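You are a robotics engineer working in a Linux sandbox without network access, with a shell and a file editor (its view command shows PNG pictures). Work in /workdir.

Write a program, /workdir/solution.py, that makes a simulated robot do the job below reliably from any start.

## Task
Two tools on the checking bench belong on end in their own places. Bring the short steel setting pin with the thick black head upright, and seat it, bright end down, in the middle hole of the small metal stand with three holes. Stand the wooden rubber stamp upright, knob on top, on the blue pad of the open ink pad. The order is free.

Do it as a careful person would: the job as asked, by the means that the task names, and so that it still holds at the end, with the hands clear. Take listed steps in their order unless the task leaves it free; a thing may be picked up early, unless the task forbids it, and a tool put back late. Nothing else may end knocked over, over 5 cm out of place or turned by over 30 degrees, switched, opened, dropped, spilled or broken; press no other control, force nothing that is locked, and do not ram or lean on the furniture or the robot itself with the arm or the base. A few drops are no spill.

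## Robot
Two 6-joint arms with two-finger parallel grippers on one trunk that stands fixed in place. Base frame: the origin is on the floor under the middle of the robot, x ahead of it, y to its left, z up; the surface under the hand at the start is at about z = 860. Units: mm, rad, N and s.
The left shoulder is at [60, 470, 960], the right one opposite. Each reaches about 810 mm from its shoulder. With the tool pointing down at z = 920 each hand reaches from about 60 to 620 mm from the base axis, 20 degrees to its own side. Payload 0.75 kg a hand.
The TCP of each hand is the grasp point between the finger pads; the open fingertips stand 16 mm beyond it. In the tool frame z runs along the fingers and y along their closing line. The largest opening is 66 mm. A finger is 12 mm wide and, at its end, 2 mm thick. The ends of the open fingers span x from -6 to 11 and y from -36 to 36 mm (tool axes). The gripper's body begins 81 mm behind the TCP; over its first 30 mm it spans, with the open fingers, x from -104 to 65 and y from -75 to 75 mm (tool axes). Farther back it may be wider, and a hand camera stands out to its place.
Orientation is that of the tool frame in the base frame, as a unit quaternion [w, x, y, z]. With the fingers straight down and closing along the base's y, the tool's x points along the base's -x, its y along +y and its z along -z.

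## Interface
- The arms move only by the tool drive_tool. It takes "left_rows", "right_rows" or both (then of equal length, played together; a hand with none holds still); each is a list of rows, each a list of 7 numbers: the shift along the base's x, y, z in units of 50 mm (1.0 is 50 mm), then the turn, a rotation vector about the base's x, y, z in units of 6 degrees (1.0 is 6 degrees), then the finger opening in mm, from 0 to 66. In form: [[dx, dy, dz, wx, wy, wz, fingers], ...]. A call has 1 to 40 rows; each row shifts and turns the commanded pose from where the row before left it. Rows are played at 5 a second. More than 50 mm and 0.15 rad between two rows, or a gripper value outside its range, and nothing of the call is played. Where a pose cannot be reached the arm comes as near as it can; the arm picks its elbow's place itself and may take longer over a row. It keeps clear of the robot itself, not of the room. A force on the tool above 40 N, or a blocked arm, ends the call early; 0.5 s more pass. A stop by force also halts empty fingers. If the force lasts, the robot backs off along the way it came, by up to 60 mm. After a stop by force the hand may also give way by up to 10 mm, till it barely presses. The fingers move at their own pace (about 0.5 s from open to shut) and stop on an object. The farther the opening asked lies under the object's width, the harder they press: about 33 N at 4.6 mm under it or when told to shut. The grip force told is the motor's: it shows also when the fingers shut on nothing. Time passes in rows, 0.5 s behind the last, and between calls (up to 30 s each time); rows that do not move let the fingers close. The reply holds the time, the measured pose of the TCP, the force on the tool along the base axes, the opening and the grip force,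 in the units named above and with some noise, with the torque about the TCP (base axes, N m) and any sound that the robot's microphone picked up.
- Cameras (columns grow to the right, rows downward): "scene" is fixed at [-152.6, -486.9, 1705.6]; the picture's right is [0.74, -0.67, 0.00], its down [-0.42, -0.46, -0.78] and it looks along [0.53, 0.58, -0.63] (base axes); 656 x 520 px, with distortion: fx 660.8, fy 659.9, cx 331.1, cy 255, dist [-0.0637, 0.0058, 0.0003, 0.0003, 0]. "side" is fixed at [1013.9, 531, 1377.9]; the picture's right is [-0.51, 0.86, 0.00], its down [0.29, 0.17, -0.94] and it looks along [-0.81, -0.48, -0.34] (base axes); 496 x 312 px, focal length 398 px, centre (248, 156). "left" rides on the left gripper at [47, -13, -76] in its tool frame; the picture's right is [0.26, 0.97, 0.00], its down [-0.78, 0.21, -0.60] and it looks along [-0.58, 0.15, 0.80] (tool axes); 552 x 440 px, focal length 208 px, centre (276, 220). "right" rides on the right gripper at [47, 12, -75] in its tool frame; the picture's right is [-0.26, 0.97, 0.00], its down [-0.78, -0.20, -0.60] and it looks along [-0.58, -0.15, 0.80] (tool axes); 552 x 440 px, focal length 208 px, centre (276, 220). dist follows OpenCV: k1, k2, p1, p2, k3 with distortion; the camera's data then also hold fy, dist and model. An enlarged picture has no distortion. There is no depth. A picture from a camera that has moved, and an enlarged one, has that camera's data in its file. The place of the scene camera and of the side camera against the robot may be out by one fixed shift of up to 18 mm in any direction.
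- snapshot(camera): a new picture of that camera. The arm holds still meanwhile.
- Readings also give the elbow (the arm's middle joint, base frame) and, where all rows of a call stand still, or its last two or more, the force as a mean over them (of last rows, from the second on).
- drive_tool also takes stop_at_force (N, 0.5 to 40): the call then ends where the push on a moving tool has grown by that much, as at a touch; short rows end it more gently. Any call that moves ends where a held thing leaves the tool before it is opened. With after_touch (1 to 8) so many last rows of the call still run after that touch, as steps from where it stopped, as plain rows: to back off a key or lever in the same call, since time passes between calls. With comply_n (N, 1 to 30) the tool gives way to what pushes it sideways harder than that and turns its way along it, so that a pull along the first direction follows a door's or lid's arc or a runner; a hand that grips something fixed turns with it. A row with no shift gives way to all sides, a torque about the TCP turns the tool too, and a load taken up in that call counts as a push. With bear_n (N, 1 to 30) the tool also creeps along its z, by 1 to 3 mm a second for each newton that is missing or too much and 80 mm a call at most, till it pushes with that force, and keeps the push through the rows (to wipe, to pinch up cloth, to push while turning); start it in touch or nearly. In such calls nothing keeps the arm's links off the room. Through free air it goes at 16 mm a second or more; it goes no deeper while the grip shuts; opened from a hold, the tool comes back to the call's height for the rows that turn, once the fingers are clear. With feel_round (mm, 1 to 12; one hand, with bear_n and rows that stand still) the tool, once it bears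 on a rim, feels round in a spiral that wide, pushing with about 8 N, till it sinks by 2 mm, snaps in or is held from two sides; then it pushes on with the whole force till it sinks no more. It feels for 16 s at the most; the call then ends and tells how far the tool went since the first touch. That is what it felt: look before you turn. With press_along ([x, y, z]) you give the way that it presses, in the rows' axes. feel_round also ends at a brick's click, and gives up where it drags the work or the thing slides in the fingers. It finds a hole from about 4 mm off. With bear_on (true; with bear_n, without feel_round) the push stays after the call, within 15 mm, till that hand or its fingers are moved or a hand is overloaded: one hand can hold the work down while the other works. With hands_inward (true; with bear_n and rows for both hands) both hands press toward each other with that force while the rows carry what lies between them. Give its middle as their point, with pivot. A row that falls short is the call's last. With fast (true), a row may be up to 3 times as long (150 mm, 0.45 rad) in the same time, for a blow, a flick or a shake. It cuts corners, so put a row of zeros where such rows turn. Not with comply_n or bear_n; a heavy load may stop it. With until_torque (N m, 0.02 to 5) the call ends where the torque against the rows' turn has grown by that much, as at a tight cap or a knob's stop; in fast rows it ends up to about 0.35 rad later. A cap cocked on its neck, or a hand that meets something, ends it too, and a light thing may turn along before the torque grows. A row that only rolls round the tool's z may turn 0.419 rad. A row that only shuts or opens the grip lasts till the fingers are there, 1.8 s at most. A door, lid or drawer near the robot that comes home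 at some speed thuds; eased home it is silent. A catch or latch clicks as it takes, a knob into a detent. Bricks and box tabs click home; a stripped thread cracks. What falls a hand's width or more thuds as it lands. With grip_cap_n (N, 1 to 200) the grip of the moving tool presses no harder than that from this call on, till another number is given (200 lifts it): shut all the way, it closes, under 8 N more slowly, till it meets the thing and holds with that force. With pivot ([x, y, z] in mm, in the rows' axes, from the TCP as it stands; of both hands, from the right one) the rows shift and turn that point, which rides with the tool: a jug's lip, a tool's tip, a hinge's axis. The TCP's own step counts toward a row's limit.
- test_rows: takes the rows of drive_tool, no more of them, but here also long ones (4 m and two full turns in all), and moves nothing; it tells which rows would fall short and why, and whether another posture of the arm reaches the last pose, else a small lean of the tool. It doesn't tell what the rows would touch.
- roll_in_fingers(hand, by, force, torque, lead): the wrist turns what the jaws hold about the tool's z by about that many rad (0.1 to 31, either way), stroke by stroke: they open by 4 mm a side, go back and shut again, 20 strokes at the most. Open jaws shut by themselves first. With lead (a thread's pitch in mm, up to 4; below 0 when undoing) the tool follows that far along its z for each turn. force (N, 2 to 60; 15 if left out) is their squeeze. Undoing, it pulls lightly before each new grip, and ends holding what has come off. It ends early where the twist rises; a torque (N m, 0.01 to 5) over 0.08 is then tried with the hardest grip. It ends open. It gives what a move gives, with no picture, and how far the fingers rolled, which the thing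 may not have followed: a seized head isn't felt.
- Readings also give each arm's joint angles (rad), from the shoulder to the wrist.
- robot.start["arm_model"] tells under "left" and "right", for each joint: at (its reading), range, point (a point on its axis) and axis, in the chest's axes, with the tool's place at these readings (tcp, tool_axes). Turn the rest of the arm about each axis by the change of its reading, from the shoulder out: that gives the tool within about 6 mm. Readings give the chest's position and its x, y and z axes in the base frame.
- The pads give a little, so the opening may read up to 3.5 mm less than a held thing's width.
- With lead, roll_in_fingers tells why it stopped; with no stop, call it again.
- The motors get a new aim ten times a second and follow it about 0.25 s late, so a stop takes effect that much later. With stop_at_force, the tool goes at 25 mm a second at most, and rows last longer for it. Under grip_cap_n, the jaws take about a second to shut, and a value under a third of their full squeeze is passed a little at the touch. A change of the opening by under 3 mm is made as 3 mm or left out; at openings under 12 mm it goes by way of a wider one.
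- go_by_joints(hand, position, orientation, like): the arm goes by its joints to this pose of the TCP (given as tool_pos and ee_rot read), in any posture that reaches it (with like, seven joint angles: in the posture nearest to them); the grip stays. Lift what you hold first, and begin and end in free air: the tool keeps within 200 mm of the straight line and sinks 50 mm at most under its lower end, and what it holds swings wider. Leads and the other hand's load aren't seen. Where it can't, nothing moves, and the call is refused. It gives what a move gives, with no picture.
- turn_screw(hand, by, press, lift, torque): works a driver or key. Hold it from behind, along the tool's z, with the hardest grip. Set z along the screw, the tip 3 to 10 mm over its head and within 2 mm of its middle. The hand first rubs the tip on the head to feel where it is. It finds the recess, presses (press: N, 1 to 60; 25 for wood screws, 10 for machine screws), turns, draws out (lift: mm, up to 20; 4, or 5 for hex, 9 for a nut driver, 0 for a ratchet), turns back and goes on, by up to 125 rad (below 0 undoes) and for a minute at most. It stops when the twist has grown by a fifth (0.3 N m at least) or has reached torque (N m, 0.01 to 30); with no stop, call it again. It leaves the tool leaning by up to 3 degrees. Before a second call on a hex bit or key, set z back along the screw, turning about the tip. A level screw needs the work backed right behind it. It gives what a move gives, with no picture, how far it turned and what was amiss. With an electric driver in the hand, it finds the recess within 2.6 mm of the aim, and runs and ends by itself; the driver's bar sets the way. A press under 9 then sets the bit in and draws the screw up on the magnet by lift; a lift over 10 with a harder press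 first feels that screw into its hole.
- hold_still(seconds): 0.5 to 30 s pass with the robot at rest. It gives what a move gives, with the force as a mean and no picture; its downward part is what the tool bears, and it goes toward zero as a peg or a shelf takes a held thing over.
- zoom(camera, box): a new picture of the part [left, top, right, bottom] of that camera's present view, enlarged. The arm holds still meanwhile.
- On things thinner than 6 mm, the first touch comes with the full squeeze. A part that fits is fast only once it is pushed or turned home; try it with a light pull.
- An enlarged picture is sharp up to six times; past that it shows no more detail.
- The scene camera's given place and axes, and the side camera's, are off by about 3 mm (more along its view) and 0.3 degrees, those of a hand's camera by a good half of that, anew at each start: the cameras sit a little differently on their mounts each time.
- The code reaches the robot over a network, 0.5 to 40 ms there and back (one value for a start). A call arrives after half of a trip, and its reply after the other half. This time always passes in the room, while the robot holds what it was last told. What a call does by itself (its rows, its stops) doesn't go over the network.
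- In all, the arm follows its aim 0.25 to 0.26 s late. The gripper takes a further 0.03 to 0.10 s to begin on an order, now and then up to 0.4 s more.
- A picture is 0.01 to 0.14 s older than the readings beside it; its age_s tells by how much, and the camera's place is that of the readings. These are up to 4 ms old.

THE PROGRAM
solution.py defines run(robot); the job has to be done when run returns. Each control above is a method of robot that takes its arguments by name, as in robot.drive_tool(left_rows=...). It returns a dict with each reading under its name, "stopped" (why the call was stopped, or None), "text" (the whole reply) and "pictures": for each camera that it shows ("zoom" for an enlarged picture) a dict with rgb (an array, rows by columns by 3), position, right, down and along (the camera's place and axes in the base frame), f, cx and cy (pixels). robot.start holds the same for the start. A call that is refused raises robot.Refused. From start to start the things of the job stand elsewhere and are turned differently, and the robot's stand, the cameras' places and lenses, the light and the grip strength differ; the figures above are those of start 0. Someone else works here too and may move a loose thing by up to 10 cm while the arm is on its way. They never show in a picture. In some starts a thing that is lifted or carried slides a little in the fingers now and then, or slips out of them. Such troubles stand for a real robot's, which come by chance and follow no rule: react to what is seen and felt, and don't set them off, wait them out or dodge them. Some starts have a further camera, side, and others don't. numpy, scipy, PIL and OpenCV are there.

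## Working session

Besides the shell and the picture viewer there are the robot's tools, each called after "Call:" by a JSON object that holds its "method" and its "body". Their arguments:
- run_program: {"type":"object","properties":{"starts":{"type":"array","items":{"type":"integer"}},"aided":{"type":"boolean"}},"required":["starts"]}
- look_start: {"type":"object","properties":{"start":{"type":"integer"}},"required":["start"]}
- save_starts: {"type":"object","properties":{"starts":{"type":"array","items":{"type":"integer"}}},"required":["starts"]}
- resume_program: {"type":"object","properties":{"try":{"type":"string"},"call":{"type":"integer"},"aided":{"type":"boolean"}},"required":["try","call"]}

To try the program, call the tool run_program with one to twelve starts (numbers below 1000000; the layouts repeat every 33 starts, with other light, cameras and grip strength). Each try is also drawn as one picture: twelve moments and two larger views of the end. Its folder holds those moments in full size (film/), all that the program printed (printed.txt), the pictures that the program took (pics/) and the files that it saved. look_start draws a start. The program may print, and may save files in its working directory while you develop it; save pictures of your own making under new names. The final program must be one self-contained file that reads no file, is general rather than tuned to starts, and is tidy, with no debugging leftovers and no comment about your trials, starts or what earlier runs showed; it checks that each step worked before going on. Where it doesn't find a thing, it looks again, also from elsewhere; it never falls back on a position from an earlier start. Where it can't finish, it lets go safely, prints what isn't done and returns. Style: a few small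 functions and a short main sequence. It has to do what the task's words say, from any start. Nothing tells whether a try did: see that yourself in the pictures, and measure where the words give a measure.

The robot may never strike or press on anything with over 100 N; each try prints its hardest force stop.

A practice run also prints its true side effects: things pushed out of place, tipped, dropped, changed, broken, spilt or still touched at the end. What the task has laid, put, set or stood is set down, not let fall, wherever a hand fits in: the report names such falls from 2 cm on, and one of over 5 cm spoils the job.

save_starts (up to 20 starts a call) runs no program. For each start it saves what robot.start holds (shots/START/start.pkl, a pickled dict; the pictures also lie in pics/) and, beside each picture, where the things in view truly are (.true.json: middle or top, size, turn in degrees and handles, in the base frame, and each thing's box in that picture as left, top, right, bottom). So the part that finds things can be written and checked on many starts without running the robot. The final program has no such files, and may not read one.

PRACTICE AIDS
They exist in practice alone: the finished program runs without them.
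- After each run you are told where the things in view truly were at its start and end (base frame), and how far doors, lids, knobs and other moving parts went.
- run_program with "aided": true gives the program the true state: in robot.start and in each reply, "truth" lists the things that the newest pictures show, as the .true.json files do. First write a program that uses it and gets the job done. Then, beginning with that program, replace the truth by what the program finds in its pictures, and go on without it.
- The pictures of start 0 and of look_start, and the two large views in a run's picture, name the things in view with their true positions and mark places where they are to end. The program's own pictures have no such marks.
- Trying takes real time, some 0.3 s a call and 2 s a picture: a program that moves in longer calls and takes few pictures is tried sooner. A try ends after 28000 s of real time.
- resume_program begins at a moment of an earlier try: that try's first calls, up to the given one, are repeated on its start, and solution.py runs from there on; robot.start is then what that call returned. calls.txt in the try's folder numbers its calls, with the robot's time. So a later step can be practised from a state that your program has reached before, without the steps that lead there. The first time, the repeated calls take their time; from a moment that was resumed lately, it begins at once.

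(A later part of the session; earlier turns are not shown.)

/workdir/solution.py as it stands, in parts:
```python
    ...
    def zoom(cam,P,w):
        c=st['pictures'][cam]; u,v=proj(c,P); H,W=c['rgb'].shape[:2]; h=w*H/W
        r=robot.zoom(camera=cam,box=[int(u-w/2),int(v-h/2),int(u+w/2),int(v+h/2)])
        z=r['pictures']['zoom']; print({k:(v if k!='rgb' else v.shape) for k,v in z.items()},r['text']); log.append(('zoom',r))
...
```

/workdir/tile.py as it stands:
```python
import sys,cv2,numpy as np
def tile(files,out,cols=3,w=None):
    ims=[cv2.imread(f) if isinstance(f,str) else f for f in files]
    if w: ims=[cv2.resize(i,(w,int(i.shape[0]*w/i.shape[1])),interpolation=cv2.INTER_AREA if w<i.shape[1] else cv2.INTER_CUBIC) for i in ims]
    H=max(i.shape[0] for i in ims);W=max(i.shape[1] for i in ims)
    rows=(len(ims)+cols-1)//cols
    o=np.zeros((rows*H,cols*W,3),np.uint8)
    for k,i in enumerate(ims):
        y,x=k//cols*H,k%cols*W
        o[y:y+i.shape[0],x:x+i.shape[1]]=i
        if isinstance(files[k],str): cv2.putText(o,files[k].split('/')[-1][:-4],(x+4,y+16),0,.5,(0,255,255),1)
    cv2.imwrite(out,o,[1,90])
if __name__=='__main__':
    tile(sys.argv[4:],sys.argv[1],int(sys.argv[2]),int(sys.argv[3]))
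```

View /workdir/v/a.jpg

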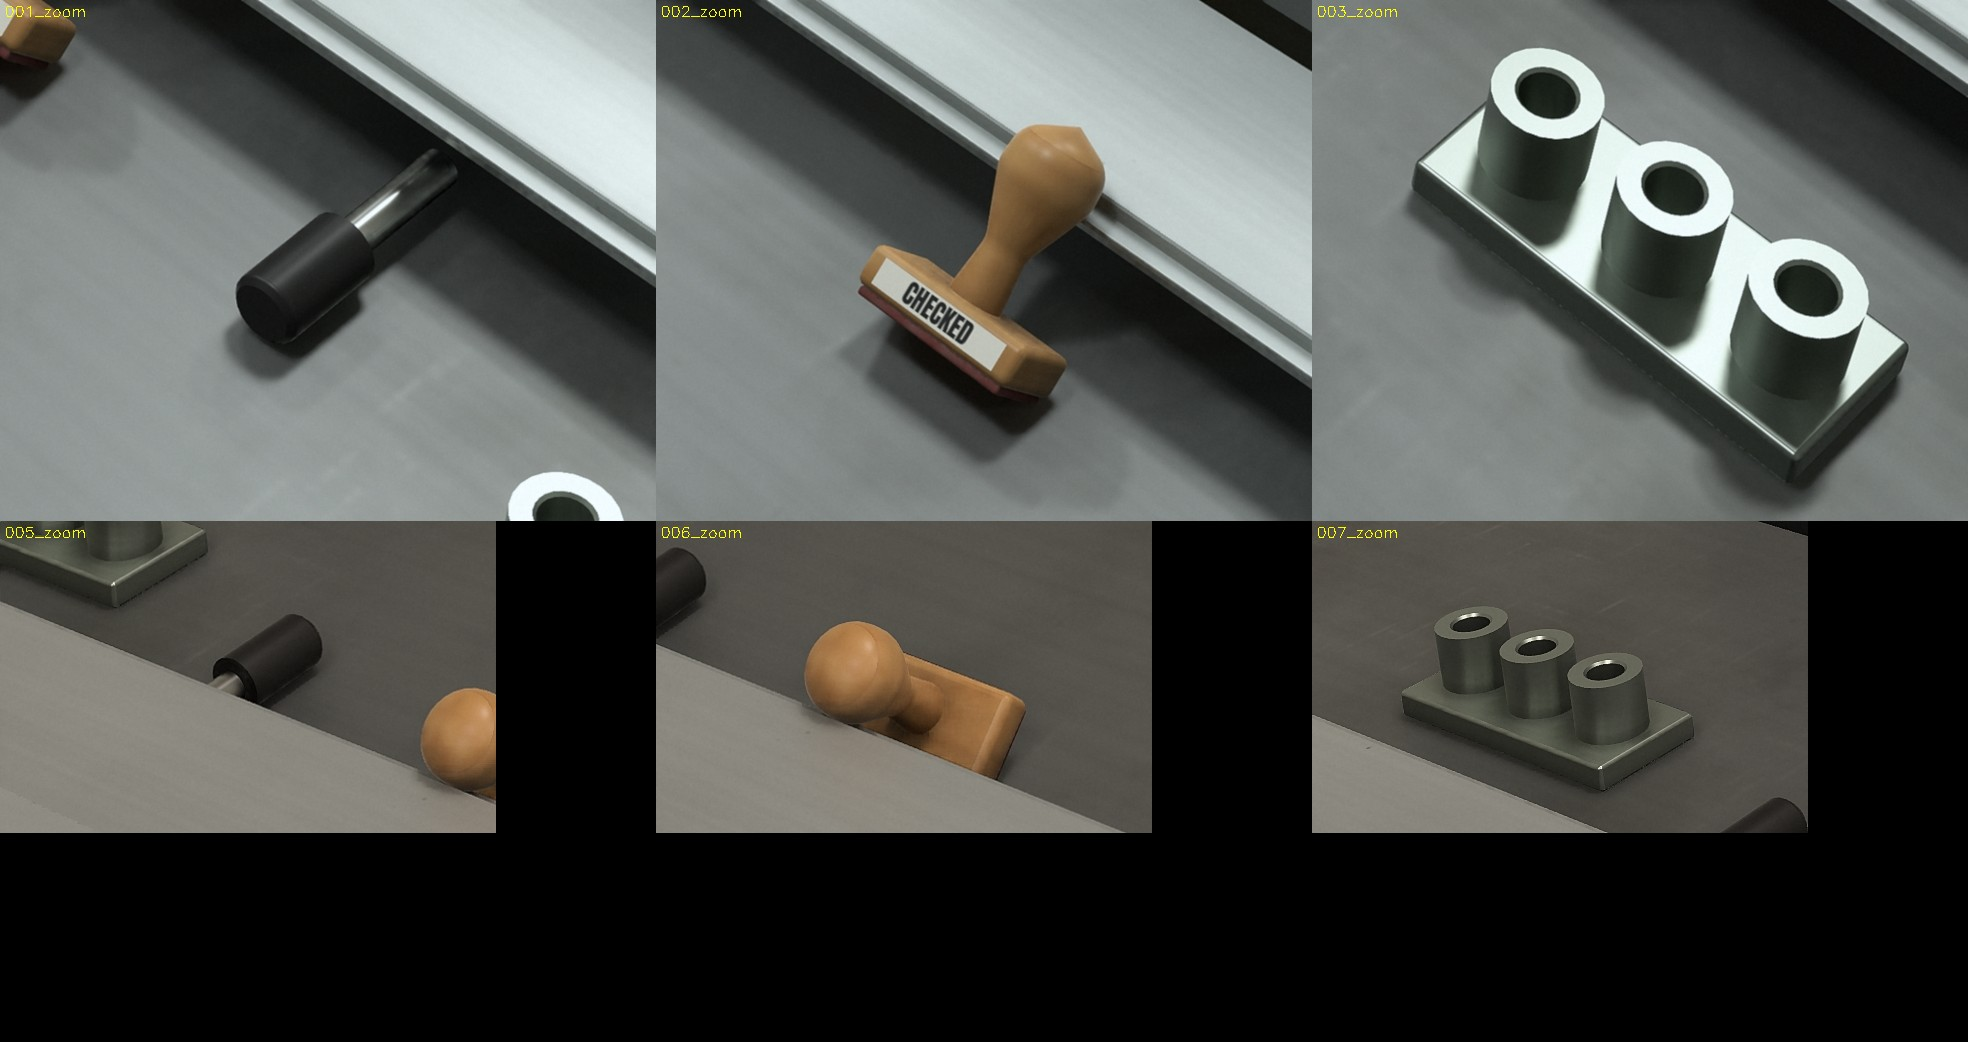

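View /workdir/v/b.jpg

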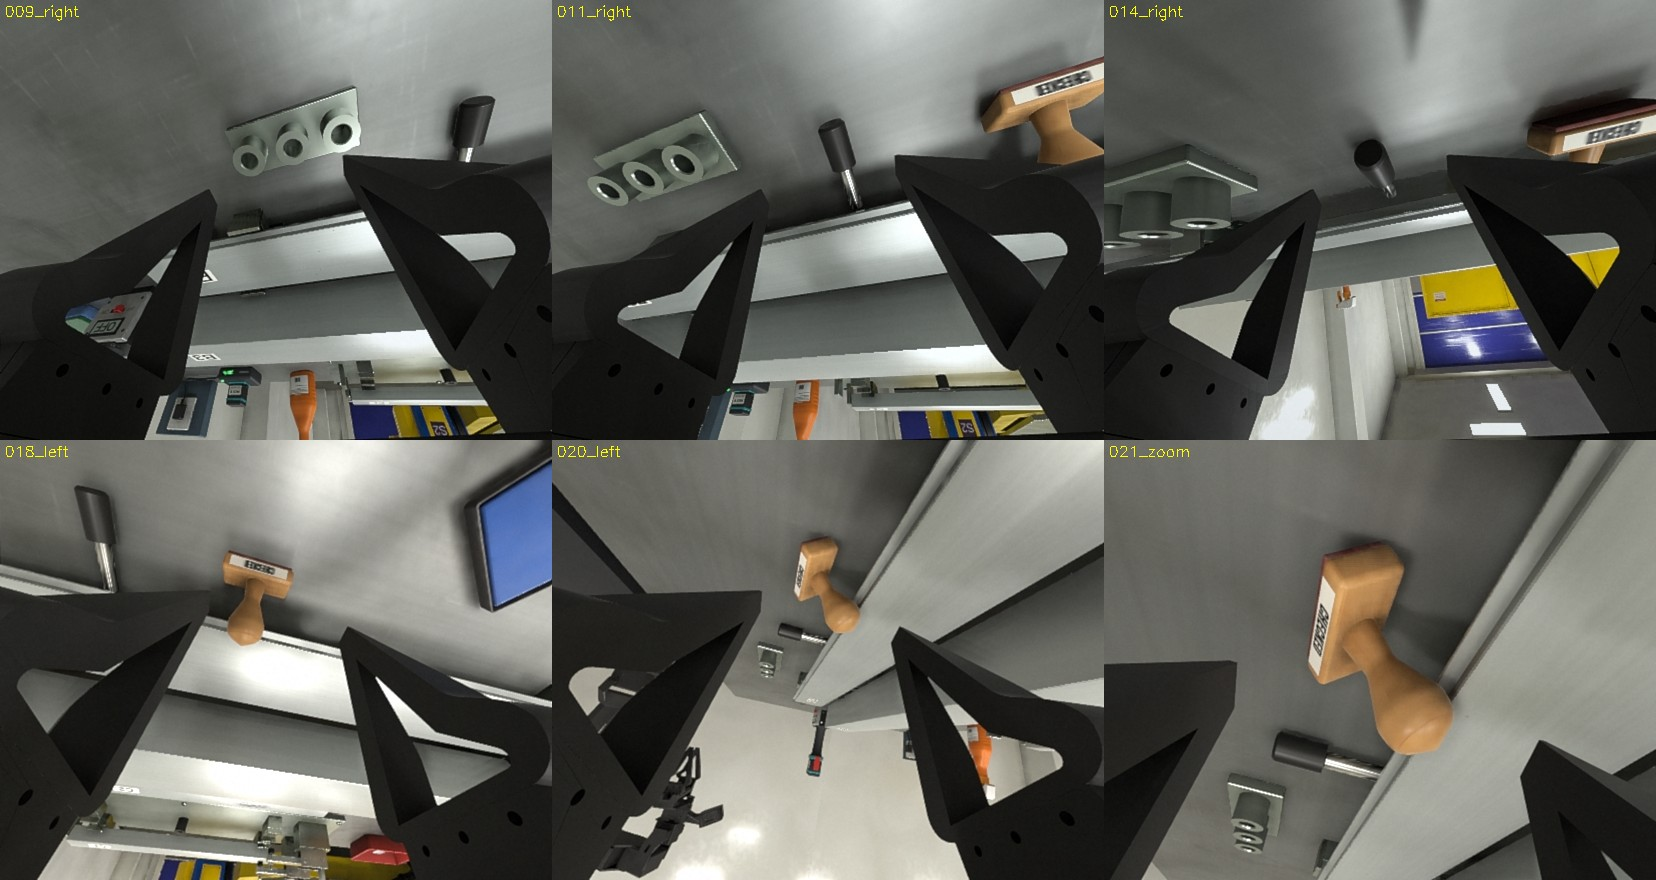

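```bash
cd /workdir; python3 - <<'E'
import pickle,cv2,numpy as np,json
from tile import tile
def proj(c,P):
    d=np.array(P,float)-c['position']; z=d@c['along']; x=d@c['right']/z; y=d@c['down']/z
    k=c.get('dist',[0]*5); r=x*x+y*y; s=1+k[0]*r+k[1]*r*r
    return c['cx']+c['f']*x*s, c['cy']+c['f']*y*s
ims=[]
for s in [9,12,15,19,23,30]:
    d=pickle.load(open(f'shots/{s}/start.pkl','rb'))
    T=json.load(open(f'shots/{s}/pics/000_scene.true.json'))['things']
    P=[t['top'] for t in T if t['name']=='ink pad' and 'top' in t][0]
    M=[t['centre'] for t in T if t['name']=='rubber stamp'][0]
    c=d['pictures']['scene']; u,v=proj(c,(np.array(P)+M)/2)
    im=cv2.getRectSubPix(c['rgb'][:,:,::-1].copy(),(180,140),(u,v))
    im=cv2.resize(im,None,fx=3,fy=3,interpolation=cv2.INTER_CUBIC); cv2.putText(im,str(s),(10,30),0,1,(0,255,255),2)
    ims.append(im)
tile(ims,'v/a.jpg',3)
E
```

```text
(no output)
```

View /workdir/v/a.jpg

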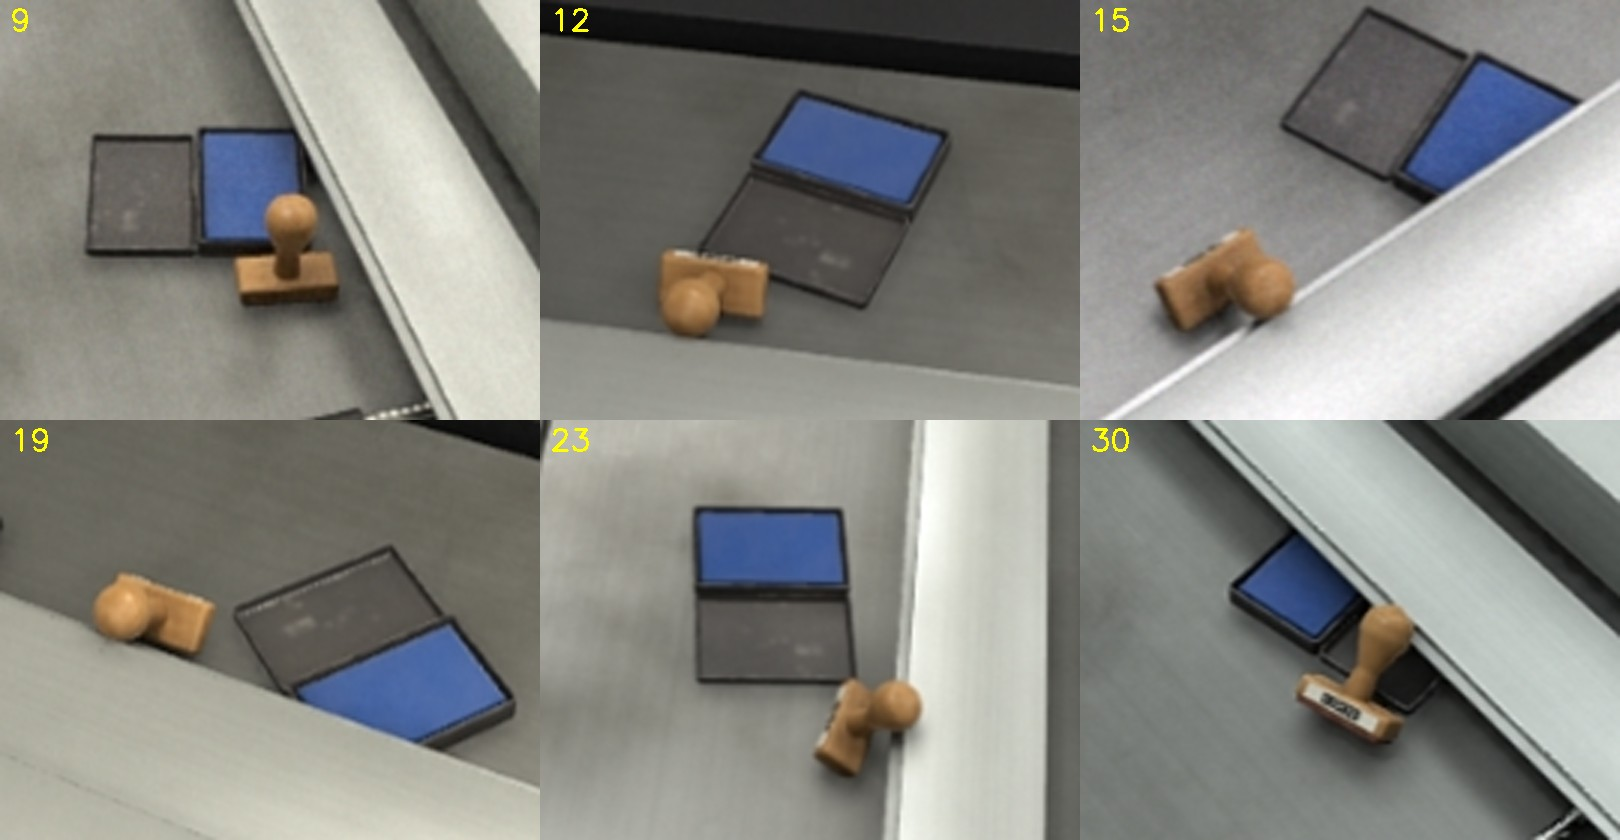

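```bash
cd /workdir; cat > base.py <<'E'
import numpy as np, pickle, cv2
from scipy.spatial.transform import Rotation as Rot
np.set_printoptions(suppress=True,precision=2,linewidth=160)
def Rq(q): return Rot.from_quat([q[1],q[2],q[3],q[0]]).as_matrix()
def rv(v): return Rot.from_rotvec(v).as_matrix()
def lg(R): return Rot.from_matrix(R).as_rotvec()
DOWN=np.diag([-1.,1,-1])
def Rx(a): return Rot.from_euler('x',a,degrees=True).as_matrix()
def Ry(a): return Rot.from_euler('y',a,degrees=True).as_matrix()
def Rz(a): return Rot.from_euler('z',a,degrees=True).as_matrix()
def proj(c,P):
    d=np.array(P,float)-c['position']; z=d@c['along']; x=d@c['right']/z; y=d@c['down']/z
    k=c.get('dist',[0]*5); r=x*x+y*y; s=1+k[0]*r+k[1]*r*r
    return np.stack([c['cx']+c['f']*x*s, c['cy']+c.get('fy',c['f'])*y*s],-1)
J6=[0,1,3,4,5,6]
class Kin:
    def __init__(s,st,h):
        m=st['arm_model'][h]; ch=np.array([0,0,960.])
        s.at=np.array(m['at'])[J6]; s.pt=np.array(m['point'])[J6]+ch; s.ax=np.array(m['axis'])[J6]; s.ax/=np.linalg.norm(s.ax,axis=1)[:,None]
        s.tcp=np.array(m['tcp'])+ch; s.R=Rot.from_matrix(np.array(m['tool_axes']).T).as_matrix(); s.rng=np.array(m['range'])[J6]
    def fk(s,q):
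        R=np.eye(3); t=np.zeros(3); A=[];P=[]
        for i in range(6):
            A.append(R@s.ax[i]); P.append(R@s.pt[i]+t)
            r=rv(s.ax[i]*(q[i]-s.at[i])); t=t+R@(s.pt[i]-r@s.pt[i]); R=R@r
        p=R@s.tcp+t; A=np.array(A); P=np.array(P)
        return p,R@s.R,np.vstack([np.cross(A,p-P).T,A.T])
    def ik(s,p,R,q):
        q=np.array(q,float)
        for _ in range(60):
            a,B,J=s.fk(q); e=np.r_[(p-a)/200,lg(R@B.T)]; J[:3]/=200
            if np.abs(e).max()<1e-6: break
            d=np.linalg.solve(J.T@J+1e-5*np.eye(6),J.T@e); q+=d*min(1,.3/np.abs(d).max())
        return q
E
cat > exp.py <<'E'
def run(robot):
    st=robot.start; log=[]
    T={t['name']:t for t in st['truth'] if 'centre' in t}
    cmd={h:[np.array(st[h+'_tool_pos']),Rq(st[h+'_ee_rot'])] for h in('left','right')}
    K={h:Kin(st,h) for h in cmd}
    def rep(h,r,tag):
        q=np.array(r[h+'_joint angles'])[J6]; p,R=cmd[h]
        qc=K[h].ik(p,R,q); qm=K[h].ik(np.array(r[h+'_tool_pos']),Rq(r[h+'_ee_rot']),q)
        print(tag,'t',r['t'],'cmd',p,'err',np.array(r[h+'_tool_pos'])-p,'dq',(qm-qc)*1000,'F',r[h+'_force'],r['stopped'])
    def move(h,p,R,g=66,step=30):
        p=np.array(p,float); d=p-cmd[h][0]; w=lg(R@cmd[h][1].T)
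        n=int(max(1,np.ceil(np.linalg.norm(d)/step),np.ceil(np.linalg.norm(w)/0.1)))
        rows=[[*(d/n/50),*(np.degrees(w)/n/6),g]]*n
        r=robot.drive_tool(**{h+'_rows':[[float(x) for x in q] for q in rows]})
        cmd[h]=[p,R]; rep(h,r,'move')
        log.append(('move',r,p,R)); return r
    def hold(h,s):
        r=robot.hold_still(seconds=s); rep(h,r,'hold'); return r
    S=np.array(T['pin stand']['centre'])
    h='right'
    R=Rz(20)@Ry(-55)@DOWN; p=S+[-20,0,130]
    move(h,p,R); hold(h,1); hold(h,3)
    for ax in range(3):
        for sg in (1,-1):
            for k in range(7 if ax<2 or sg>0 else 9):
                p=p+np.eye(3)[ax]*sg*3; move(h,p,R)
            hold(h,2)
    pickle.dump(log,open('log.pkl','wb'))
E
cat base.py exp.py > solution.py
```

```text
(no output)
```

Call:
{"method": "run_program", "body": {"starts": [0], "aided": true}}

```text
start 0: the program ran to its end; ended at 56 s after 53 calls; force stops 0; side effects: none; picture: runs/005_start0/film.png
truly, at the start (base frame, mm): setting pin middle [484.0, -69.0, 871.0], turned -89.0 degrees; middle pin stand hole top [430.0, -220.0, 872.0], turned -90.0 degrees; rubber stamp middle [492.0, 70.0, 897.0], turned -90.0 degrees; ink pad top [382.0, 286.0, 874.0], turned 51.0 degrees; ink pad middle [354.0, 309.0, 868.0], turned 51.0 degrees; left battery catch middle [650.0, -558.0, 1077.0], turned to 0.0 degrees (shut 0.0, open 50.0); battery pack middle [650.0, -590.0, 1096.0], turned -90.0 degrees; right battery catch middle [650.0, -622.0, 1077.0], turned to 0.0 degrees (shut 0.0, open 50.0); pin stand middle [430.0, -220.0, 879.0], turned -90.0 degrees; scanner switch middle [614.0, -582.0, 905.0], slid to 0.0 (shut 0.0, open 16.0); scanner tool head middle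 [649.0, -592.0, 965.0], turned -90.0 degrees; left bench drawer middle [398.0, 397.0, 741.0], slid to 0.0 (shut 0.0, open 360.0)
truly, at the end (base frame, mm): setting pin middle [484.0, -69.0, 871.0], turned -89.0 degrees; middle pin stand hole top [430.0, -220.0, 872.0], turned -90.0 degrees; rubber stamp middle [492.0, 70.0, 897.0], turned -90.0 degrees; ink pad top [382.0, 286.0, 874.0], turned 51.0 degrees; pin stand middle [430.0, -220.0, 879.0], turned -90.0 degrees; middle bench drawer middle [398.0, -120.0, 741.0], slid to 0.0 (shut 0.0, open 360.0); ink pad middle [354.0, 309.0, 868.0], turned 51.0 degrees; spare flat rail middle [562.0, 100.0, 895.0], turned -90.0 degrees; spare box rail middle [685.0, 100.0, 924.0], turned -90.0 degrees; left bench drawer middle [398.0, 397.0, 741.0], slid to 0.0 (shut 0.0, open 360.0)
truly, parts that move: left battery catch turns from 0 (shut) to 50 (open) degrees: 0 at the start, 0 to 0 on the way, 0 at the end; right battery catch turns from 0 (shut) to 50 (open) degrees: 0 at the start, 0 to 0 on the way, 0 at the end; scanner switch slides from 0 (shut) to 16 (open) mm: 0 at the start, 0 to 0 on the way, 0 at the end; left bench drawer slides from 0 (shut) to 360 (open) mm: 0 at the start, 0 to 0 on the way, 0 at the end; middle bench drawer slides from 0 (shut) to 360 (open) mm: 0 at the start, 0 to 0 on the way, 0 at the end
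.13 -19.59   5.91  22.95] F [9.2, 11.9, -2.6] None
hold t 38.9 cmd [ 410. -220. 1009.] err [-0.2  1.1 -9.4] dq [  4.16  20.97   3.24 -15.01   2.31  18.64] F [8.5, 11.1, -3.1] None
move t 39.6 cmd [ 410. -220. 1012.] err [ -0.9   0.3 -12.3] dq [  2.7   22.65   9.41 -18.61  -1.78  20.01] F [6.4, 8.5, -4.6] None
move t 40.4 cmd [ 410. -220. 1015.] err [ -2.1  -0.3 -13.9] dq [  3.1   20.88  16.15 -23.73  -4.56  25.03] F [3.2, 3.4, -7.5] None
move t 41.1 cmd [ 410. -220. 1018.] err [ -2.3  -1.1 -15.5] dq [  1.57  21.68  18.42 -17.85  -4.99  19.43] F [1.0, 0.3, -8.7] None
move t 41.8 cmd [ 410. -220. 1021.] err [ -2.   -0.6 -15.4] dq [  1.    22.39  17.36 -15.82  -7.22  17.94] F [0.9, 0.4, -9.3] None
move t 42.6 cmd [ 410. -220. 1024.] err [ -1.6  -0.4 -15.1] dq [  1.59  23.33  14.97 -13.16  -4.42  14.44] F [2.0, 0.6, -9.4] None
move t 43.3 cmd [ 410. -220. 1027.] err [ -1.2  -0.3 -16.2] dq [  0.83  25.85  16.38 -20.    -7.14  21.57] F [2.0, -0.3, -9.4] None
move t 44.0 cmd [ 410. -220. 1030.] err [ -1.8  -0.7 -16.3] dq [  1.33  23.29  19.31 -20.36  -7.14  22.28] F [0.8, 1.1, -8.9] None
hold t 46.6 cmd [ 410. -220. 1030.] err [ -1.4  -0.4 -14.9] dq [  1.1   22.3   16.45 -17.53  -6.54  20.74] F [3.7, 2.0, -7.4] None
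move t 47.3 cmd [ 410. -220. 1027.] err [ -0.5  -0.7 -11. ] dq [  1.4   18.12  10.5  -17.38   0.02  17.14] F [4.9, 5.6, -0.3] None
move t 48.1 cmd [ 410. -220. 1024.] err [ 0.5 -0.2 -6.3] dq [  0.73  12.72   5.74 -23.58  -0.88  23.79] F [7.0, 6.0, 2.4] None
move t 48.8 cmd [ 410. -220. 1021.] err [ 0.3 -0.6 -4.6] dq [  0.21   8.8    3.49 -10.98   1.89   9.83] F [6.1, 6.1, 2.6] None
move t 49.5 cmd [ 410. -220. 1018.] err [ 0.3 -0.5 -2. ] dq [-0.04  3.95  1.95 -8.92  1.38  8.55] F [3.9, 5.5, 4.3] None
move t 50.3 cmd [ 410. -220. 1015.] err [-0.2 -0.5  0.1] dq [  2.34  -1.05   3.32 -18.94   3.37  19.79] F [3.4, 3.3, 5.0] None
move t 51.0 cmd [ 410. -220. 1012.] err [-0.3 -1.   2. ] dq [  0.8   -6.45   4.97 -22.21   0.77  23.63] F [1.1, 1.8, 4.7] None
move t 51.7 cmd [ 410. -220. 1009.] err [ 0.  -0.7  2.8] dq [  0.18  -6.7    2.13 -14.3    0.83  13.17] F [0.2, 0.6, 5.7] None
move t 52.5 cmd [ 410. -220. 1006.] err [ 0.1 -0.1  3. ] dq [  0.89  -5.83   0.95 -15.48   0.49  12.53] F [-0.4, 2.4, 5.2] None
move t 53.2 cmd [ 410. -220. 1003.] err [-0.1 -0.4  3.4] dq [  1.26  -7.47   1.26 -13.27   2.31  12.  ] F [-0.5, 1.2, 6.3] None
hold t 55.8 cmd [ 410. -220. 1003.] err [-0.5 -0.8  2.5] dq [  0.57  -7.84   4.4  -16.5    0.16  14.13] F [-1.5, 0.2, 4.2] None
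```

```bash
cd /workdir; cat $(ls -d runs/* | tail -1)/printed.txt
```

```text
move t 2.8 cmd [ 410. -220. 1009.] err [-2.2 -2.8  2.7] dq [  2.53 -15.28  10.5  -12.77   6.62  24.86] F [0.9, 0.4, 5.4] None
hold t 4.3 cmd [ 410. -220. 1009.] err [-2.4 -1.3  1.2] dq [  6.03 -10.05  10.48 -23.9    6.27  28.11] F [1.8, -0.5, 4.4] None
hold t 7.9 cmd [ 410. -220. 1009.] err [-2.9 -1.5  0.4] dq [  5.67 -10.5   12.79 -22.46   4.36  25.64] F [-0.3, -0.7, 4.0] None
move t 8.6 cmd [ 413. -220. 1009.] err [-5.4 -1.5 -2.2] dq [ 11.29 -11.25  19.93 -24.6    7.87  31.35] F [-9.9, -6.8, -1.0] None
move t 9.3 cmd [ 416. -220. 1009.] err [-5.1 -1.7 -3.3] dq [ 10.4   -8.64  20.19 -26.72   7.75  33.04] F [-10.8, -7.2, -0.4] None
move t 10.1 cmd [ 419. -220. 1009.] err [-5.  -2.3 -3.4] dq [  8.4   -9.6   21.66 -27.79   5.9   33.04] F [-10.3, -7.0, -0.3] None
move t 10.8 cmd [ 422. -220. 1009.] err [-4.6 -2.3 -2.8] dq [  6.61  -9.98  19.75 -21.29   4.48  23.44] F [-9.8, -7.0, -1.3] None
move t 11.8 cmd [ 425. -220. 1009.] err [-4.7 -2.8 -3. ] dq [  6.01 -10.74  21.5  -24.91   4.4   28.54] F [-10.3, -6.8, -1.6] None
move t 12.5 cmd [ 428. -220. 1009.] err [-4.  -3.2 -3.2] dq [  3.14  -9.63  21.14 -25.93   1.76  28.07] F [-10.3, -6.9, -1.3] None
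move t 13.2 cmd [ 431. -220. 1009.] err [-4.9 -3.1 -3.5] dq [  4.3  -11.18  22.87 -21.24   1.81  22.77] F [-9.8, -7.8, -1.0] None
hold t 15.8 cmd [ 431. -220. 1009.] err [-3.7 -2.9 -2.5] dq [  2.    -9.92  19.07 -19.58   0.02  21.6 ] F [-8.9, -5.5, -0.3] None
move t 16.5 cmd [ 428. -220. 1009.] err [-0.6 -2.6 -2.1] dq [ -4.49  -3.3   13.21 -30.44  -7.74  28.63] F [-1.6, -2.4, 2.6] None
move t 17.2 cmd [ 425. -220. 1009.] err [ 0.6 -1.  -2.6] dq [ -3.66   3.82   5.7  -21.86  -6.44  21.38] F [5.9, 3.6, 2.4] None
move t 18.0 cmd [ 422. -220. 1009.] err [ 1.  -0.3 -5. ] dq [ -3.34  10.75   4.33 -21.96  -7.03  21.4 ] F [8.7, 4.5, 0.8] None
move t 18.7 cmd [ 419. -220. 1009.] err [ 1.  -0.2 -8. ] dq [ -3.67  16.86   4.85 -18.44  -7.63  15.56] F [10.5, 7.7, -1.2] None
move t 19.5 cmd [ 416. -220. 1009.] err [ 1.3  0.4 -9.3] dq [-3.49 21.55  1.87 -9.13 -6.86  5.59] F [12.8, 8.3, -0.7] None
move t 20.2 cmd [ 413. -220. 1009.] err [ 1.1  0.5 -9.6] dq [ -2.85  21.91   2.8  -12.23  -6.92   9.4 ] F [12.2, 8.4, -1.3] None
move t 20.9 cmd [ 410. -220. 1009.] err [  0.9   0.2 -10.5] dq [ -1.52  23.2    4.98 -21.28  -4.64  20.73] F [11.5, 8.4, -2.5] None
hold t 23.4 cmd [ 410. -220. 1009.] err [  0.4  -0.1 -10.8] dq [ -1.02  21.95   7.47 -24.32  -4.73  24.28] F [10.1, 8.0, -1.5] None
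move t 24.2 cmd [ 410. -217. 1009.] err [ -1.3  -1.4 -10.8] dq [ -0.63  15.23  12.87 -13.86  -3.66  14.93] F [6.1, 3.0, -2.6] None
move t 24.9 cmd [ 410. -214. 1009.] err [ -2.8  -2.3 -10.2] dq [ -0.17   7.92  20.03 -19.44  -6.21  19.11] F [-1.6, -3.7, -4.0] None
move t 25.7 cmd [ 410. -211. 1009.] err [-2.9 -3.1 -7.6] dq [ -0.19   1.04  21.76 -25.92  -4.75  22.24] F [-5.2, -7.8, -3.3] None
move t 26.4 cmd [ 410. -208. 1009.] err [-2.4 -3.4 -3.9] dq [ -1.9   -5.92  19.79 -23.92  -5.6   23.41] F [-6.7, -9.8, -0.9] None
move t 27.1 cmd [ 410. -205. 1009.] err [-2.7 -4.1 -3.5] dq [ -2.72  -8.88  21.49 -20.62  -5.78  19.47] F [-6.6, -10.4, -0.6] None
move t 27.9 cmd [ 410. -202. 1009.] err [-3.1 -3.1 -3.4] dq [  0.83  -7.6   19.79 -20.38  -2.74  21.15] F [-6.8, -9.8, -1.4] None
move t 28.6 cmd [ 410. -199. 1009.] err [-3.3 -3.8 -2.8] dq [ -0.2  -10.66  20.9  -15.78  -2.84  15.63] F [-6.2, -10.2, -2.0] None
hold t 31.2 cmd [ 410. -199. 1009.] err [-3.1 -2.8 -2.6] dq [  1.19  -8.84  20.   -24.66  -4.03  25.32] F [-5.5, -9.6, 0.3] None
move t 31.9 cmd [ 410. -202. 1009.] err [-2.5 -0.4 -2.2] dq [  6.78  -1.85  10.16 -18.99   4.5   23.43] F [-1.8, 1.8, 2.4] None
move t 32.6 cmd [ 410. -205. 1009.] err [-1.9  1.2 -3.2] dq [  8.1    4.53   6.22 -21.3    3.67  30.03] F [3.1, 6.9, 3.0] None
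move t 33.4 cmd [ 410. -208. 1009.] err [-0.9  1.1 -5.8] dq [  6.7   12.05   5.58 -27.42   3.71  31.63] F [4.9, 8.5, 0.1] None
move t 34.1 cmd [ 410. -211. 1009.] err [-0.8  1.  -8.7] dq [  6.79  18.23   5.87 -25.96   4.99  31.64] F [6.6, 11.5, -2.1] None
move t 34.9 cmd [ 410. -214. 1009.] err [ -0.1   1.6 -10.1] dq [  6.48  23.98   3.22 -25.7    4.73  30.08] F [9.1, 11.2, -2.7] None
move t 35.6 cmd [ 410. -217. 1009.] err [-0.4  1.7 -9.5] dq [  6.56  22.01   3.42 -22.63   3.73  27.47] F [8.2, 12.5, -0.9] None
move t 36.3 cmd [ 410. -220. 1009.] err [ 0.1  1.6 -9.1] dq [  6.25  22.71   1.13 -19.59   5.91  22.95] F [9.2, 11.9, -2.6] None
hold t 38.9 cmd [ 410. -220. 1009.] err [-0.2  1.1 -9.4] dq [  4.16  20.97   3.24 -15.01   2.31  18.64] F [8.5, 11.1, -3.1] None
move t 39.6 cmd [ 410. -220. 1012.] err [ -0.9   0.3 -12.3] dq [  2.7   22.65   9.41 -18.61  -1.78  20.01] F [6.4, 8.5, -4.6] None
move t 40.4 cmd [ 410. -220. 1015.] err [ -2.1  -0.3 -13.9] dq [  3.1   20.88  16.15 -23.73  -4.56  25.03] F [3.2, 3.4, -7.5] None
move t 41.1 cmd [ 410. -220. 1018.] err [ -2.3  -1.1 -15.5] dq [  1.57  21.68  18.42 -17.85  -4.99  19.43] F [1.0, 0.3, -8.7] None
move t 41.8 cmd [ 410. -220. 1021.] err [ -2.   -0.6 -15.4] dq [  1.    22.39  17.36 -15.82  -7.22  17.94] F [0.9, 0.4, -9.3] None
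move t 42.6 cmd [ 410. -220. 1024.] err [ -1.6  -0.4 -15.1] dq [  1.59  23.33  14.97 -13.16  -4.42  14.44] F [2.0, 0.6, -9.4] None
move t 43.3 cmd [ 410. -220. 1027.] err [ -1.2  -0.3 -16.2] dq [  0.83  25.85  16.38 -20.    -7.14  21.57] F [2.0, -0.3, -9.4] None
move t 44.0 cmd [ 410. -220. 1030.] err [ -1.8  -0.7 -16.3] dq [  1.33  23.29  19.31 -20.36  -7.14  22.28] F [0.8, 1.1, -8.9] None
hold t 46.6 cmd [ 410. -220. 1030.] err [ -1.4  -0.4 -14.9] dq [  1.1   22.3   16.45 -17.53  -6.54  20.74] F [3.7, 2.0, -7.4] None
move t 47.3 cmd [ 410. -220. 1027.] err [ -0.5  -0.7 -11. ] dq [  1.4   18.12  10.5  -17.38   0.02  17.14] F [4.9, 5.6, -0.3] None
move t 48.1 cmd [ 410. -220. 1024.] err [ 0.5 -0.2 -6.3] dq [  0.73  12.72   5.74 -23.58  -0.88  23.79] F [7.0, 6.0, 2.4] None
move t 48.8 cmd [ 410. -220. 1021.] err [ 0.3 -0.6 -4.6] dq [  0.21   8.8    3.49 -10.98   1.89   9.83] F [6.1, 6.1, 2.6] None
move t 49.5 cmd [ 410. -220. 1018.] err [ 0.3 -0.5 -2. ] dq [-0.04  3.95  1.95 -8.92  1.38  8.55] F [3.9, 5.5, 4.3] None
move t 50.3 cmd [ 410. -220. 1015.] err [-0.2 -0.5  0.1] dq [  2.34  -1.05   3.32 -18.94   3.37  19.79] F [3.4, 3.3, 5.0] None
move t 51.0 cmd [ 410. -220. 1012.] err [-0.3 -1.   2. ] dq [  0.8   -6.45   4.97 -22.21   0.77  23.63] F [1.1, 1.8, 4.7] None
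move t 51.7 cmd [ 410. -220. 1009.] err [ 0.  -0.7  2.8] dq [  0.18  -6.7    2.13 -14.3    0.83  13.17] F [0.2, 0.6, 5.7] None
move t 52.5 cmd [ 410. -220. 1006.] err [ 0.1 -0.1  3. ] dq [  0.89  -5.83   0.95 -15.48   0.49  12.53] F [-0.4, 2.4, 5.2] None
move t 53.2 cmd [ 410. -220. 1003.] err [-0.1 -0.4  3.4] dq [  1.26  -7.47   1.26 -13.27   2.31  12.  ] F [-0.5, 1.2, 6.3] None
hold t 55.8 cmd [ 410. -220. 1003.] err [-0.5 -0.8  2.5] dq [  0.57  -7.84   4.4  -16.5    0.16  14.13] F [-1.5, 0.2, 4.2] None
```

```bash
cd /workdir; cat > arm0.py <<'E'
LO=np.array([-4,-8,3,-18,-5,-18])/1000; HI=np.array([4,20,19,18,5,18])/1000
class Arm:
    def __init__(s,robot,h):
        s.robot=robot; s.h=h; s.k=Kin(robot.start,h); s.g=66; s.read(robot.start); s.cp,s.cR=s.p,s.R
    def read(s,r):
        h=s.h; s.r=r; s.p=np.array(r[h+'_tool_pos']); s.R=Rq(r[h+'_ee_rot']); s.qr=np.array(r[h+'_joint angles'])[J6]
        s.q=s.k.ik(s.p,s.R,s.qr); s.gap=r[h+'_finger_gap']; s.F=np.array(r[h+'_force']); s.Tq=np.array(r[h+'_ft_torque'])
    def play(s,poses,**kw):
        rows=[]
        for p,R in poses:
            rows.append([float(x) for x in (*((p-s.cp)/50),*(np.degrees(lg(R@s.cR.T))/6),s.g)]); s.cp,s.cR=p,R
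        for i in range(0,len(rows),40):
            r=s.robot.drive_tool(**{s.h+'_rows':rows[i:i+40]},**kw); s.read(r)
            if r['stopped']: print('STOP',r['stopped'],r['text'])
        return r
    def move(s,p,R,q=None,step=25,**kw):
        p=np.array(p,float); q0=s.k.ik(s.cp,s.cR,s.q); q1=s.k.ik(p,R,q0 if q is None else q)
        n=int(max(1,np.ceil(np.linalg.norm(p-s.cp)/step),np.ceil(np.abs(q1-q0).sum()/0.13)))
        return s.play([(s.cp+(p-s.cp)*t,s.k.fk(q0+(q1-q0)*t)[1]) for t in np.arange(1,n+1)/n],**kw)
    def settle(s,p,R,tol=.6,n=6,log=False):
        for i in range(n):
            e=np.linalg.norm(p-s.p)+60*np.linalg.norm(lg(R@s.R.T))
            qc=s.k.ik(s.cp,s.cR,s.q); d=s.k.ik(p,R,s.q)-s.q; lag=s.q-qc
            if log: print('  settle',i,'err',s.p-p,'rot',np.degrees(lg(s.R@R.T)),'d',d*1000,'lag',lag*1000,'tau',s.k.fk(s.q)[2].T@np.r_[s.F/1000,s.Tq])
            if e<tol: break
            slack=np.where(d>0,np.maximum(lag-LO,0),np.minimum(lag-HI,0))*np.clip(np.abs(d)/np.array([.0015,.0015,.002,.005,.005,.005]),0,1)
            s.move(*s.k.fk(qc+d+slack)[:2])
    def grip(s,g,**kw):
        s.g=g; return s.play([(s.cp,s.cR)]*3,**kw)
E
cat > exp.py <<'E'
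def run(robot):
    st=robot.start; log=[]
    T={t['name']:t for t in st['truth'] if 'centre' in t}
    A=Arm(robot,'right'); B=Arm(robot,'left')
    def truth(r,n): return [t for t in r['truth'] if t['name']==n and 'centre' in t]
    def look(a,P=None,w=None,tag=''):
        r=robot.snapshot(camera=a.h); c=r['pictures'][a.h]; log.append(dict(tag=tag,pic=c,read=a.r,truth=r['truth']))
        if P is not None:
            u,v=proj(c,P); h=w*440/552
            u=np.clip(u,w/2,552-w/2); v=np.clip(v,h/2,440-h/2)
            r=robot.zoom(camera=a.h,box=[int(u-w/2),int(v-h/2),int(u+w/2),int(v+h/2)]); log.append(dict(tag=tag+'z',pic=r['pictures']['zoom'],read=a.r,truth=r['truth']))
        return r
    P=np.array(T['setting pin']['centre']); S=np.array(T['pin stand']['centre']); M=np.array(T['rubber stamp']['centre'])
    top=S+[0,0,19]
    for p,R in [(top+[-10,0,70],DOWN),(top+[0,0,70],Ry(-60)@DOWN),(top+[0,0,70],Rz(70)@Ry(-45)@DOWN),(top+[-10,0,70],Rz(90)@DOWN)]:
        A.move(p,R); A.settle(p,R,log=True); look(A,top,280,'stand')
    R=Ry(-30)@Rz(180)@DOWN; g=P+[-22,0,6]
    q=A.q.copy(); q[5]=-2.3; q[3]=0
    A.move(top+[-10,0,90],R,q); A.settle(top+[-10,0,90],R,log=True); look(A,top,280,'stand')
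    p=g-80*R[:,2]; A.move(p+[0,0,20],R); A.settle(p,R,log=True); look(A,P,200,'pin')
    A.g=50
    p=g-30*R[:,2]; A.settle(p,R,log=True); look(A,P,200,'pin')
    p=g-10*R[:,2]; A.settle(p,R,log=True); 
    A.settle(g,R,log=True); look(A,P,200,'pin')
    r=A.grip(0); print(r['text']); r=look(A,P,200,'held'); print(truth(r,'setting pin'))
    A.move(g+[-30,0,10],R); A.move(g+[-40,0,110],R); r=look(A,A.p+[20,0,0],200,'held'); print(truth(r,'setting pin'),A.p,A.gap)
    R=Ry(-60)@DOWN; p=top+[0,0,90]; q=A.q.copy(); q[3:]=[-1,.7,1]
    A.move(p,R,q); A.settle(p,R,log=True); r=look(A,top+[0,0,30],280,'held'); print(truth(r,'setting pin'),A.p,A.gap,A.q)
    p=top+[0,0,70]; A.settle(p,R,log=True); r=look(A,top+[0,0,10],200,'held'); print(truth(r,'setting pin'),A.p,A.gap,A.q)
    c=st['pictures']['scene']; u,v=proj(c,top+[0,0,20]); r=robot.zoom(camera='scene',box=[int(u-55),int(v-44),int(u+55),int(v+44)])
    pickle.dump(log,open('log.pkl','wb'))
E
cat base.py arm0.py exp.py > solution.py; python3 - <<'E'
exec(open('base.py').read())
st=pickle.load(open('shots/0/start.pkl','rb')); k=Kin(st,'right')
for q0 in ([.9,0,1.5,-1,.7,1],[.9,0,1.5,1,.7,-1],[.9,0,1.5,1,-.7,-1]):
    print(k.ik(np.array([430,-220,988.]),Ry(-60)@DOWN,q0))
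print(k.ik(np.array([462,-69,877.]),Ry(-30)@Rz(180)@DOWN,[.8,0,1.5,0,1.2,-2.3]))
E
```

```text
[ 0.9   0.04  2.13 -1.41  0.76  1.92]
[ 0.9   0.04  2.13 -1.41  0.76  1.92]
[ 0.9   0.04  2.13  1.73 -0.76 -1.22]
[ 0.93  0.63  1.34 -0.53  0.91 -1.94]
```

Call:
{"method": "run_program", "body": {"starts": [0], "aided": true}}

```text
start 0: the program ran to its end; ended at 285 s after 128 calls; force stops 7, the hardest at 44 N; side effects: pin stand was pushed out of place; pin stand is still touched; picture: runs/006_start0/film.png
truly, at the start (base frame, mm): setting pin middle [484.0, -69.0, 871.0], turned -89.0 degrees; middle pin stand hole top [430.0, -220.0, 872.0], turned -90.0 degrees; rubber stamp middle [492.0, 70.0, 897.0], turned -90.0 degrees; ink pad top [382.0, 286.0, 874.0], turned 51.0 degrees; ink pad middle [354.0, 309.0, 868.0], turned 51.0 degrees; left battery catch middle [650.0, -558.0, 1077.0], turned to 0.0 degrees (shut 0.0, open 50.0); battery pack middle [650.0, -590.0, 1096.0], turned -90.0 degrees; right battery catch middle [650.0, -622.0, 1077.0], turned to 0.0 degrees (shut 0.0, open 50.0); pin stand middle [430.0, -220.0, 879.0], turned -90.0 degrees; scanner switch middle [614.0, -582.0, 905.0], slid to 0.0 (shut 0.0, open 16.0); scanner tool head middle [649.0, -592.0, 965.0], turned -90.0 degrees; left bench drawer middle [398.0, 397.0, 741.0], slid to 0.0 (shut 0.0, open 360.0)
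truly, at the end (base frame, mm): setting pin middle [484.0, -69.0, 871.0], turned -89.0 degrees; rubber stamp middle [493.0, 70.0, 897.0], turned -90.0 degrees; ink pad top [382.0, 286.0, 874.0], turned 51.0 degrees; pin stand middle [500.0, -153.0, 879.0], turned -90.0 degrees; middle bench drawer middle [398.0, -120.0, 741.0], slid to 0.0 (shut 0.0, open 360.0); spare flat rail middle [564.0, 97.0, 895.0], turned -90.0 degrees; ink pad middle [354.0, 309.0, 868.0], turned 51.0 degrees; spare box rail middle [686.0, 100.0, 924.0], turned -90.0 degrees; left bench drawer middle [398.0, 397.0, 741.0], slid to 0.0 (shut 0.0, open 360.0)
truly, parts that move: left battery catch turns from 0 (shut) to 50 (open) degrees: 0 at the start, 0 to 0 on the way, 0 at the end; right battery catch turns from 0 (shut) to 50 (open) degrees: 0 at the start, 0 to 0 on the way, 0 at the end; scanner switch slides from 0 (shut) to 16 (open) mm: 0 at the start, 0 to 0 on the way, 0 at the end; left bench drawer slides from 0 (shut) to 360 (open) mm: 0 at the start, 0 to 0 on the way, 0 at the end; middle bench drawer slides from 0 (shut) to 360 (open) mm: 0 at the start, 0 to 0 on the way, 0 at the end; right bench drawer slides from 0 (shut) to 360 (open) mm: 0 at the start, 0 to 0 on the way, 0 at the end
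ger_force: 0.1
right_joint angles: [0.379, 0.513, 0.0, 2.124, 2.166, 1.599, 1.15]
right_elbow: [245.1, -396.0, 1192.0]
right joints allow a turn about the tool's z of: [1.92, -4.189]
chest position: [0.1, 0.0, 960.0]
chest axes: [[1.0, 0.0, 0.0], [0.0, 1.0, 0.0], [0.0, 0.0, 1.0]]
stops so far: 7, the hardest at 40 N
stopped in row 18 (right hand): the force on the tool passed its limit at 40 N (the readings are from after the stop); the commanded pose is now the measured one
  settle 3 err [-22.9  66.1  20.4] rot [ -99.2  -116.12   47.14] d [ 524.81 -433.28   37.28 2633.78 -847.89  866.84] lag [ -520.5    796.68   -34.6    489.21  1278.79 -4025.69] tau [-0.2  -0.01 -0.21 -0.08 -0.14  0.06]
  settle 4 err [-298.3    9.8  178.3] rot [40.29 68.69 67.67] d [  339.14   570.7     23.07 -2620.4   -841.72  2195.35] lag [ -859.1    225.97   -57.99  -539.6   1064.54 -3079.04] tau [-2.21  1.19 -2.55  1.05 -1.79  0.02]
  settle 5 err [-379.7   88.3 -114.9] rot [-11.28  44.93  73.05] d [ -595.79    74.55  -257.7  -2000.47   400.52  2161.1 ] lag [ -263.03   -82.56   199.39 -1123.68    36.9  -2097.76] tau [-0.17 -0.15  3.79 -0.28  1.93  0.02]
STOP stopped in row 14 (right hand): the force on the tool passed its limit at 44 N (the readings are from after the stop); the commanded pose is now the measured one t: 284.7
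left_tool_pos: [299.7, 470.1, 1157.7]
left_ee_rot: [-0.004, 0.001, 1.0, 0.0]
left_force: [0.3, 0.1, -1.3]
left_ft_torque: [0.02, 0.04, -0.02]
left_finger_gap: 65.9
left_finger_force: 0.1
left_joint angles: [-0.002, -0.337, 0.0, 1.587, 0.0, 1.901, -0.003]
left_elbow: [17.0, 469.9, 1263.1]
right_tool_pos: [564.9, -249.5, 925.4]
right_ee_rot: [0.448, -0.251, 0.773, -0.372]
right_force: [-3.2, -0.4, 4.2]
right_ft_torque: [0.27, 0.77, 1.09]
right_finger_gap: 0.0
right_finger_force: 0.0
right_joint angles: [0.723, 0.559, 0.0, 1.712, -1.604, 1.009, 1.194]
right_elbow: [216.9, -330.9, 1183.0]
right joints allow a turn about the tool's z of: [1.745, -4.189]
chest position: [-0.2, -0.1, 960.0]
chest axes: [[1.0, 0.0, 0.0004], [0.0, 1.0, 0.0001], [-0.0004, -0.0001, 1.0]]
stops so far: 8, the hardest at 44 N
stopped in row 14 (right hand): the force on the tool passed its limit at 44 N (the readings are from after the stop); the commanded pose is now the measured one
[{'name': 'setting pin', 'centre': [484.0, -69.0, 871.0], 'size': [22.0, 22.0, 81.0], 'yaw': -89.0, 'tilt': 90, 'foot_top_z': [858.0, 884.0]}] [ 564.9 -249.5  925.4] 0.0 [ 0.72  0.56  1.71 -1.6   1.01  1.19]
```

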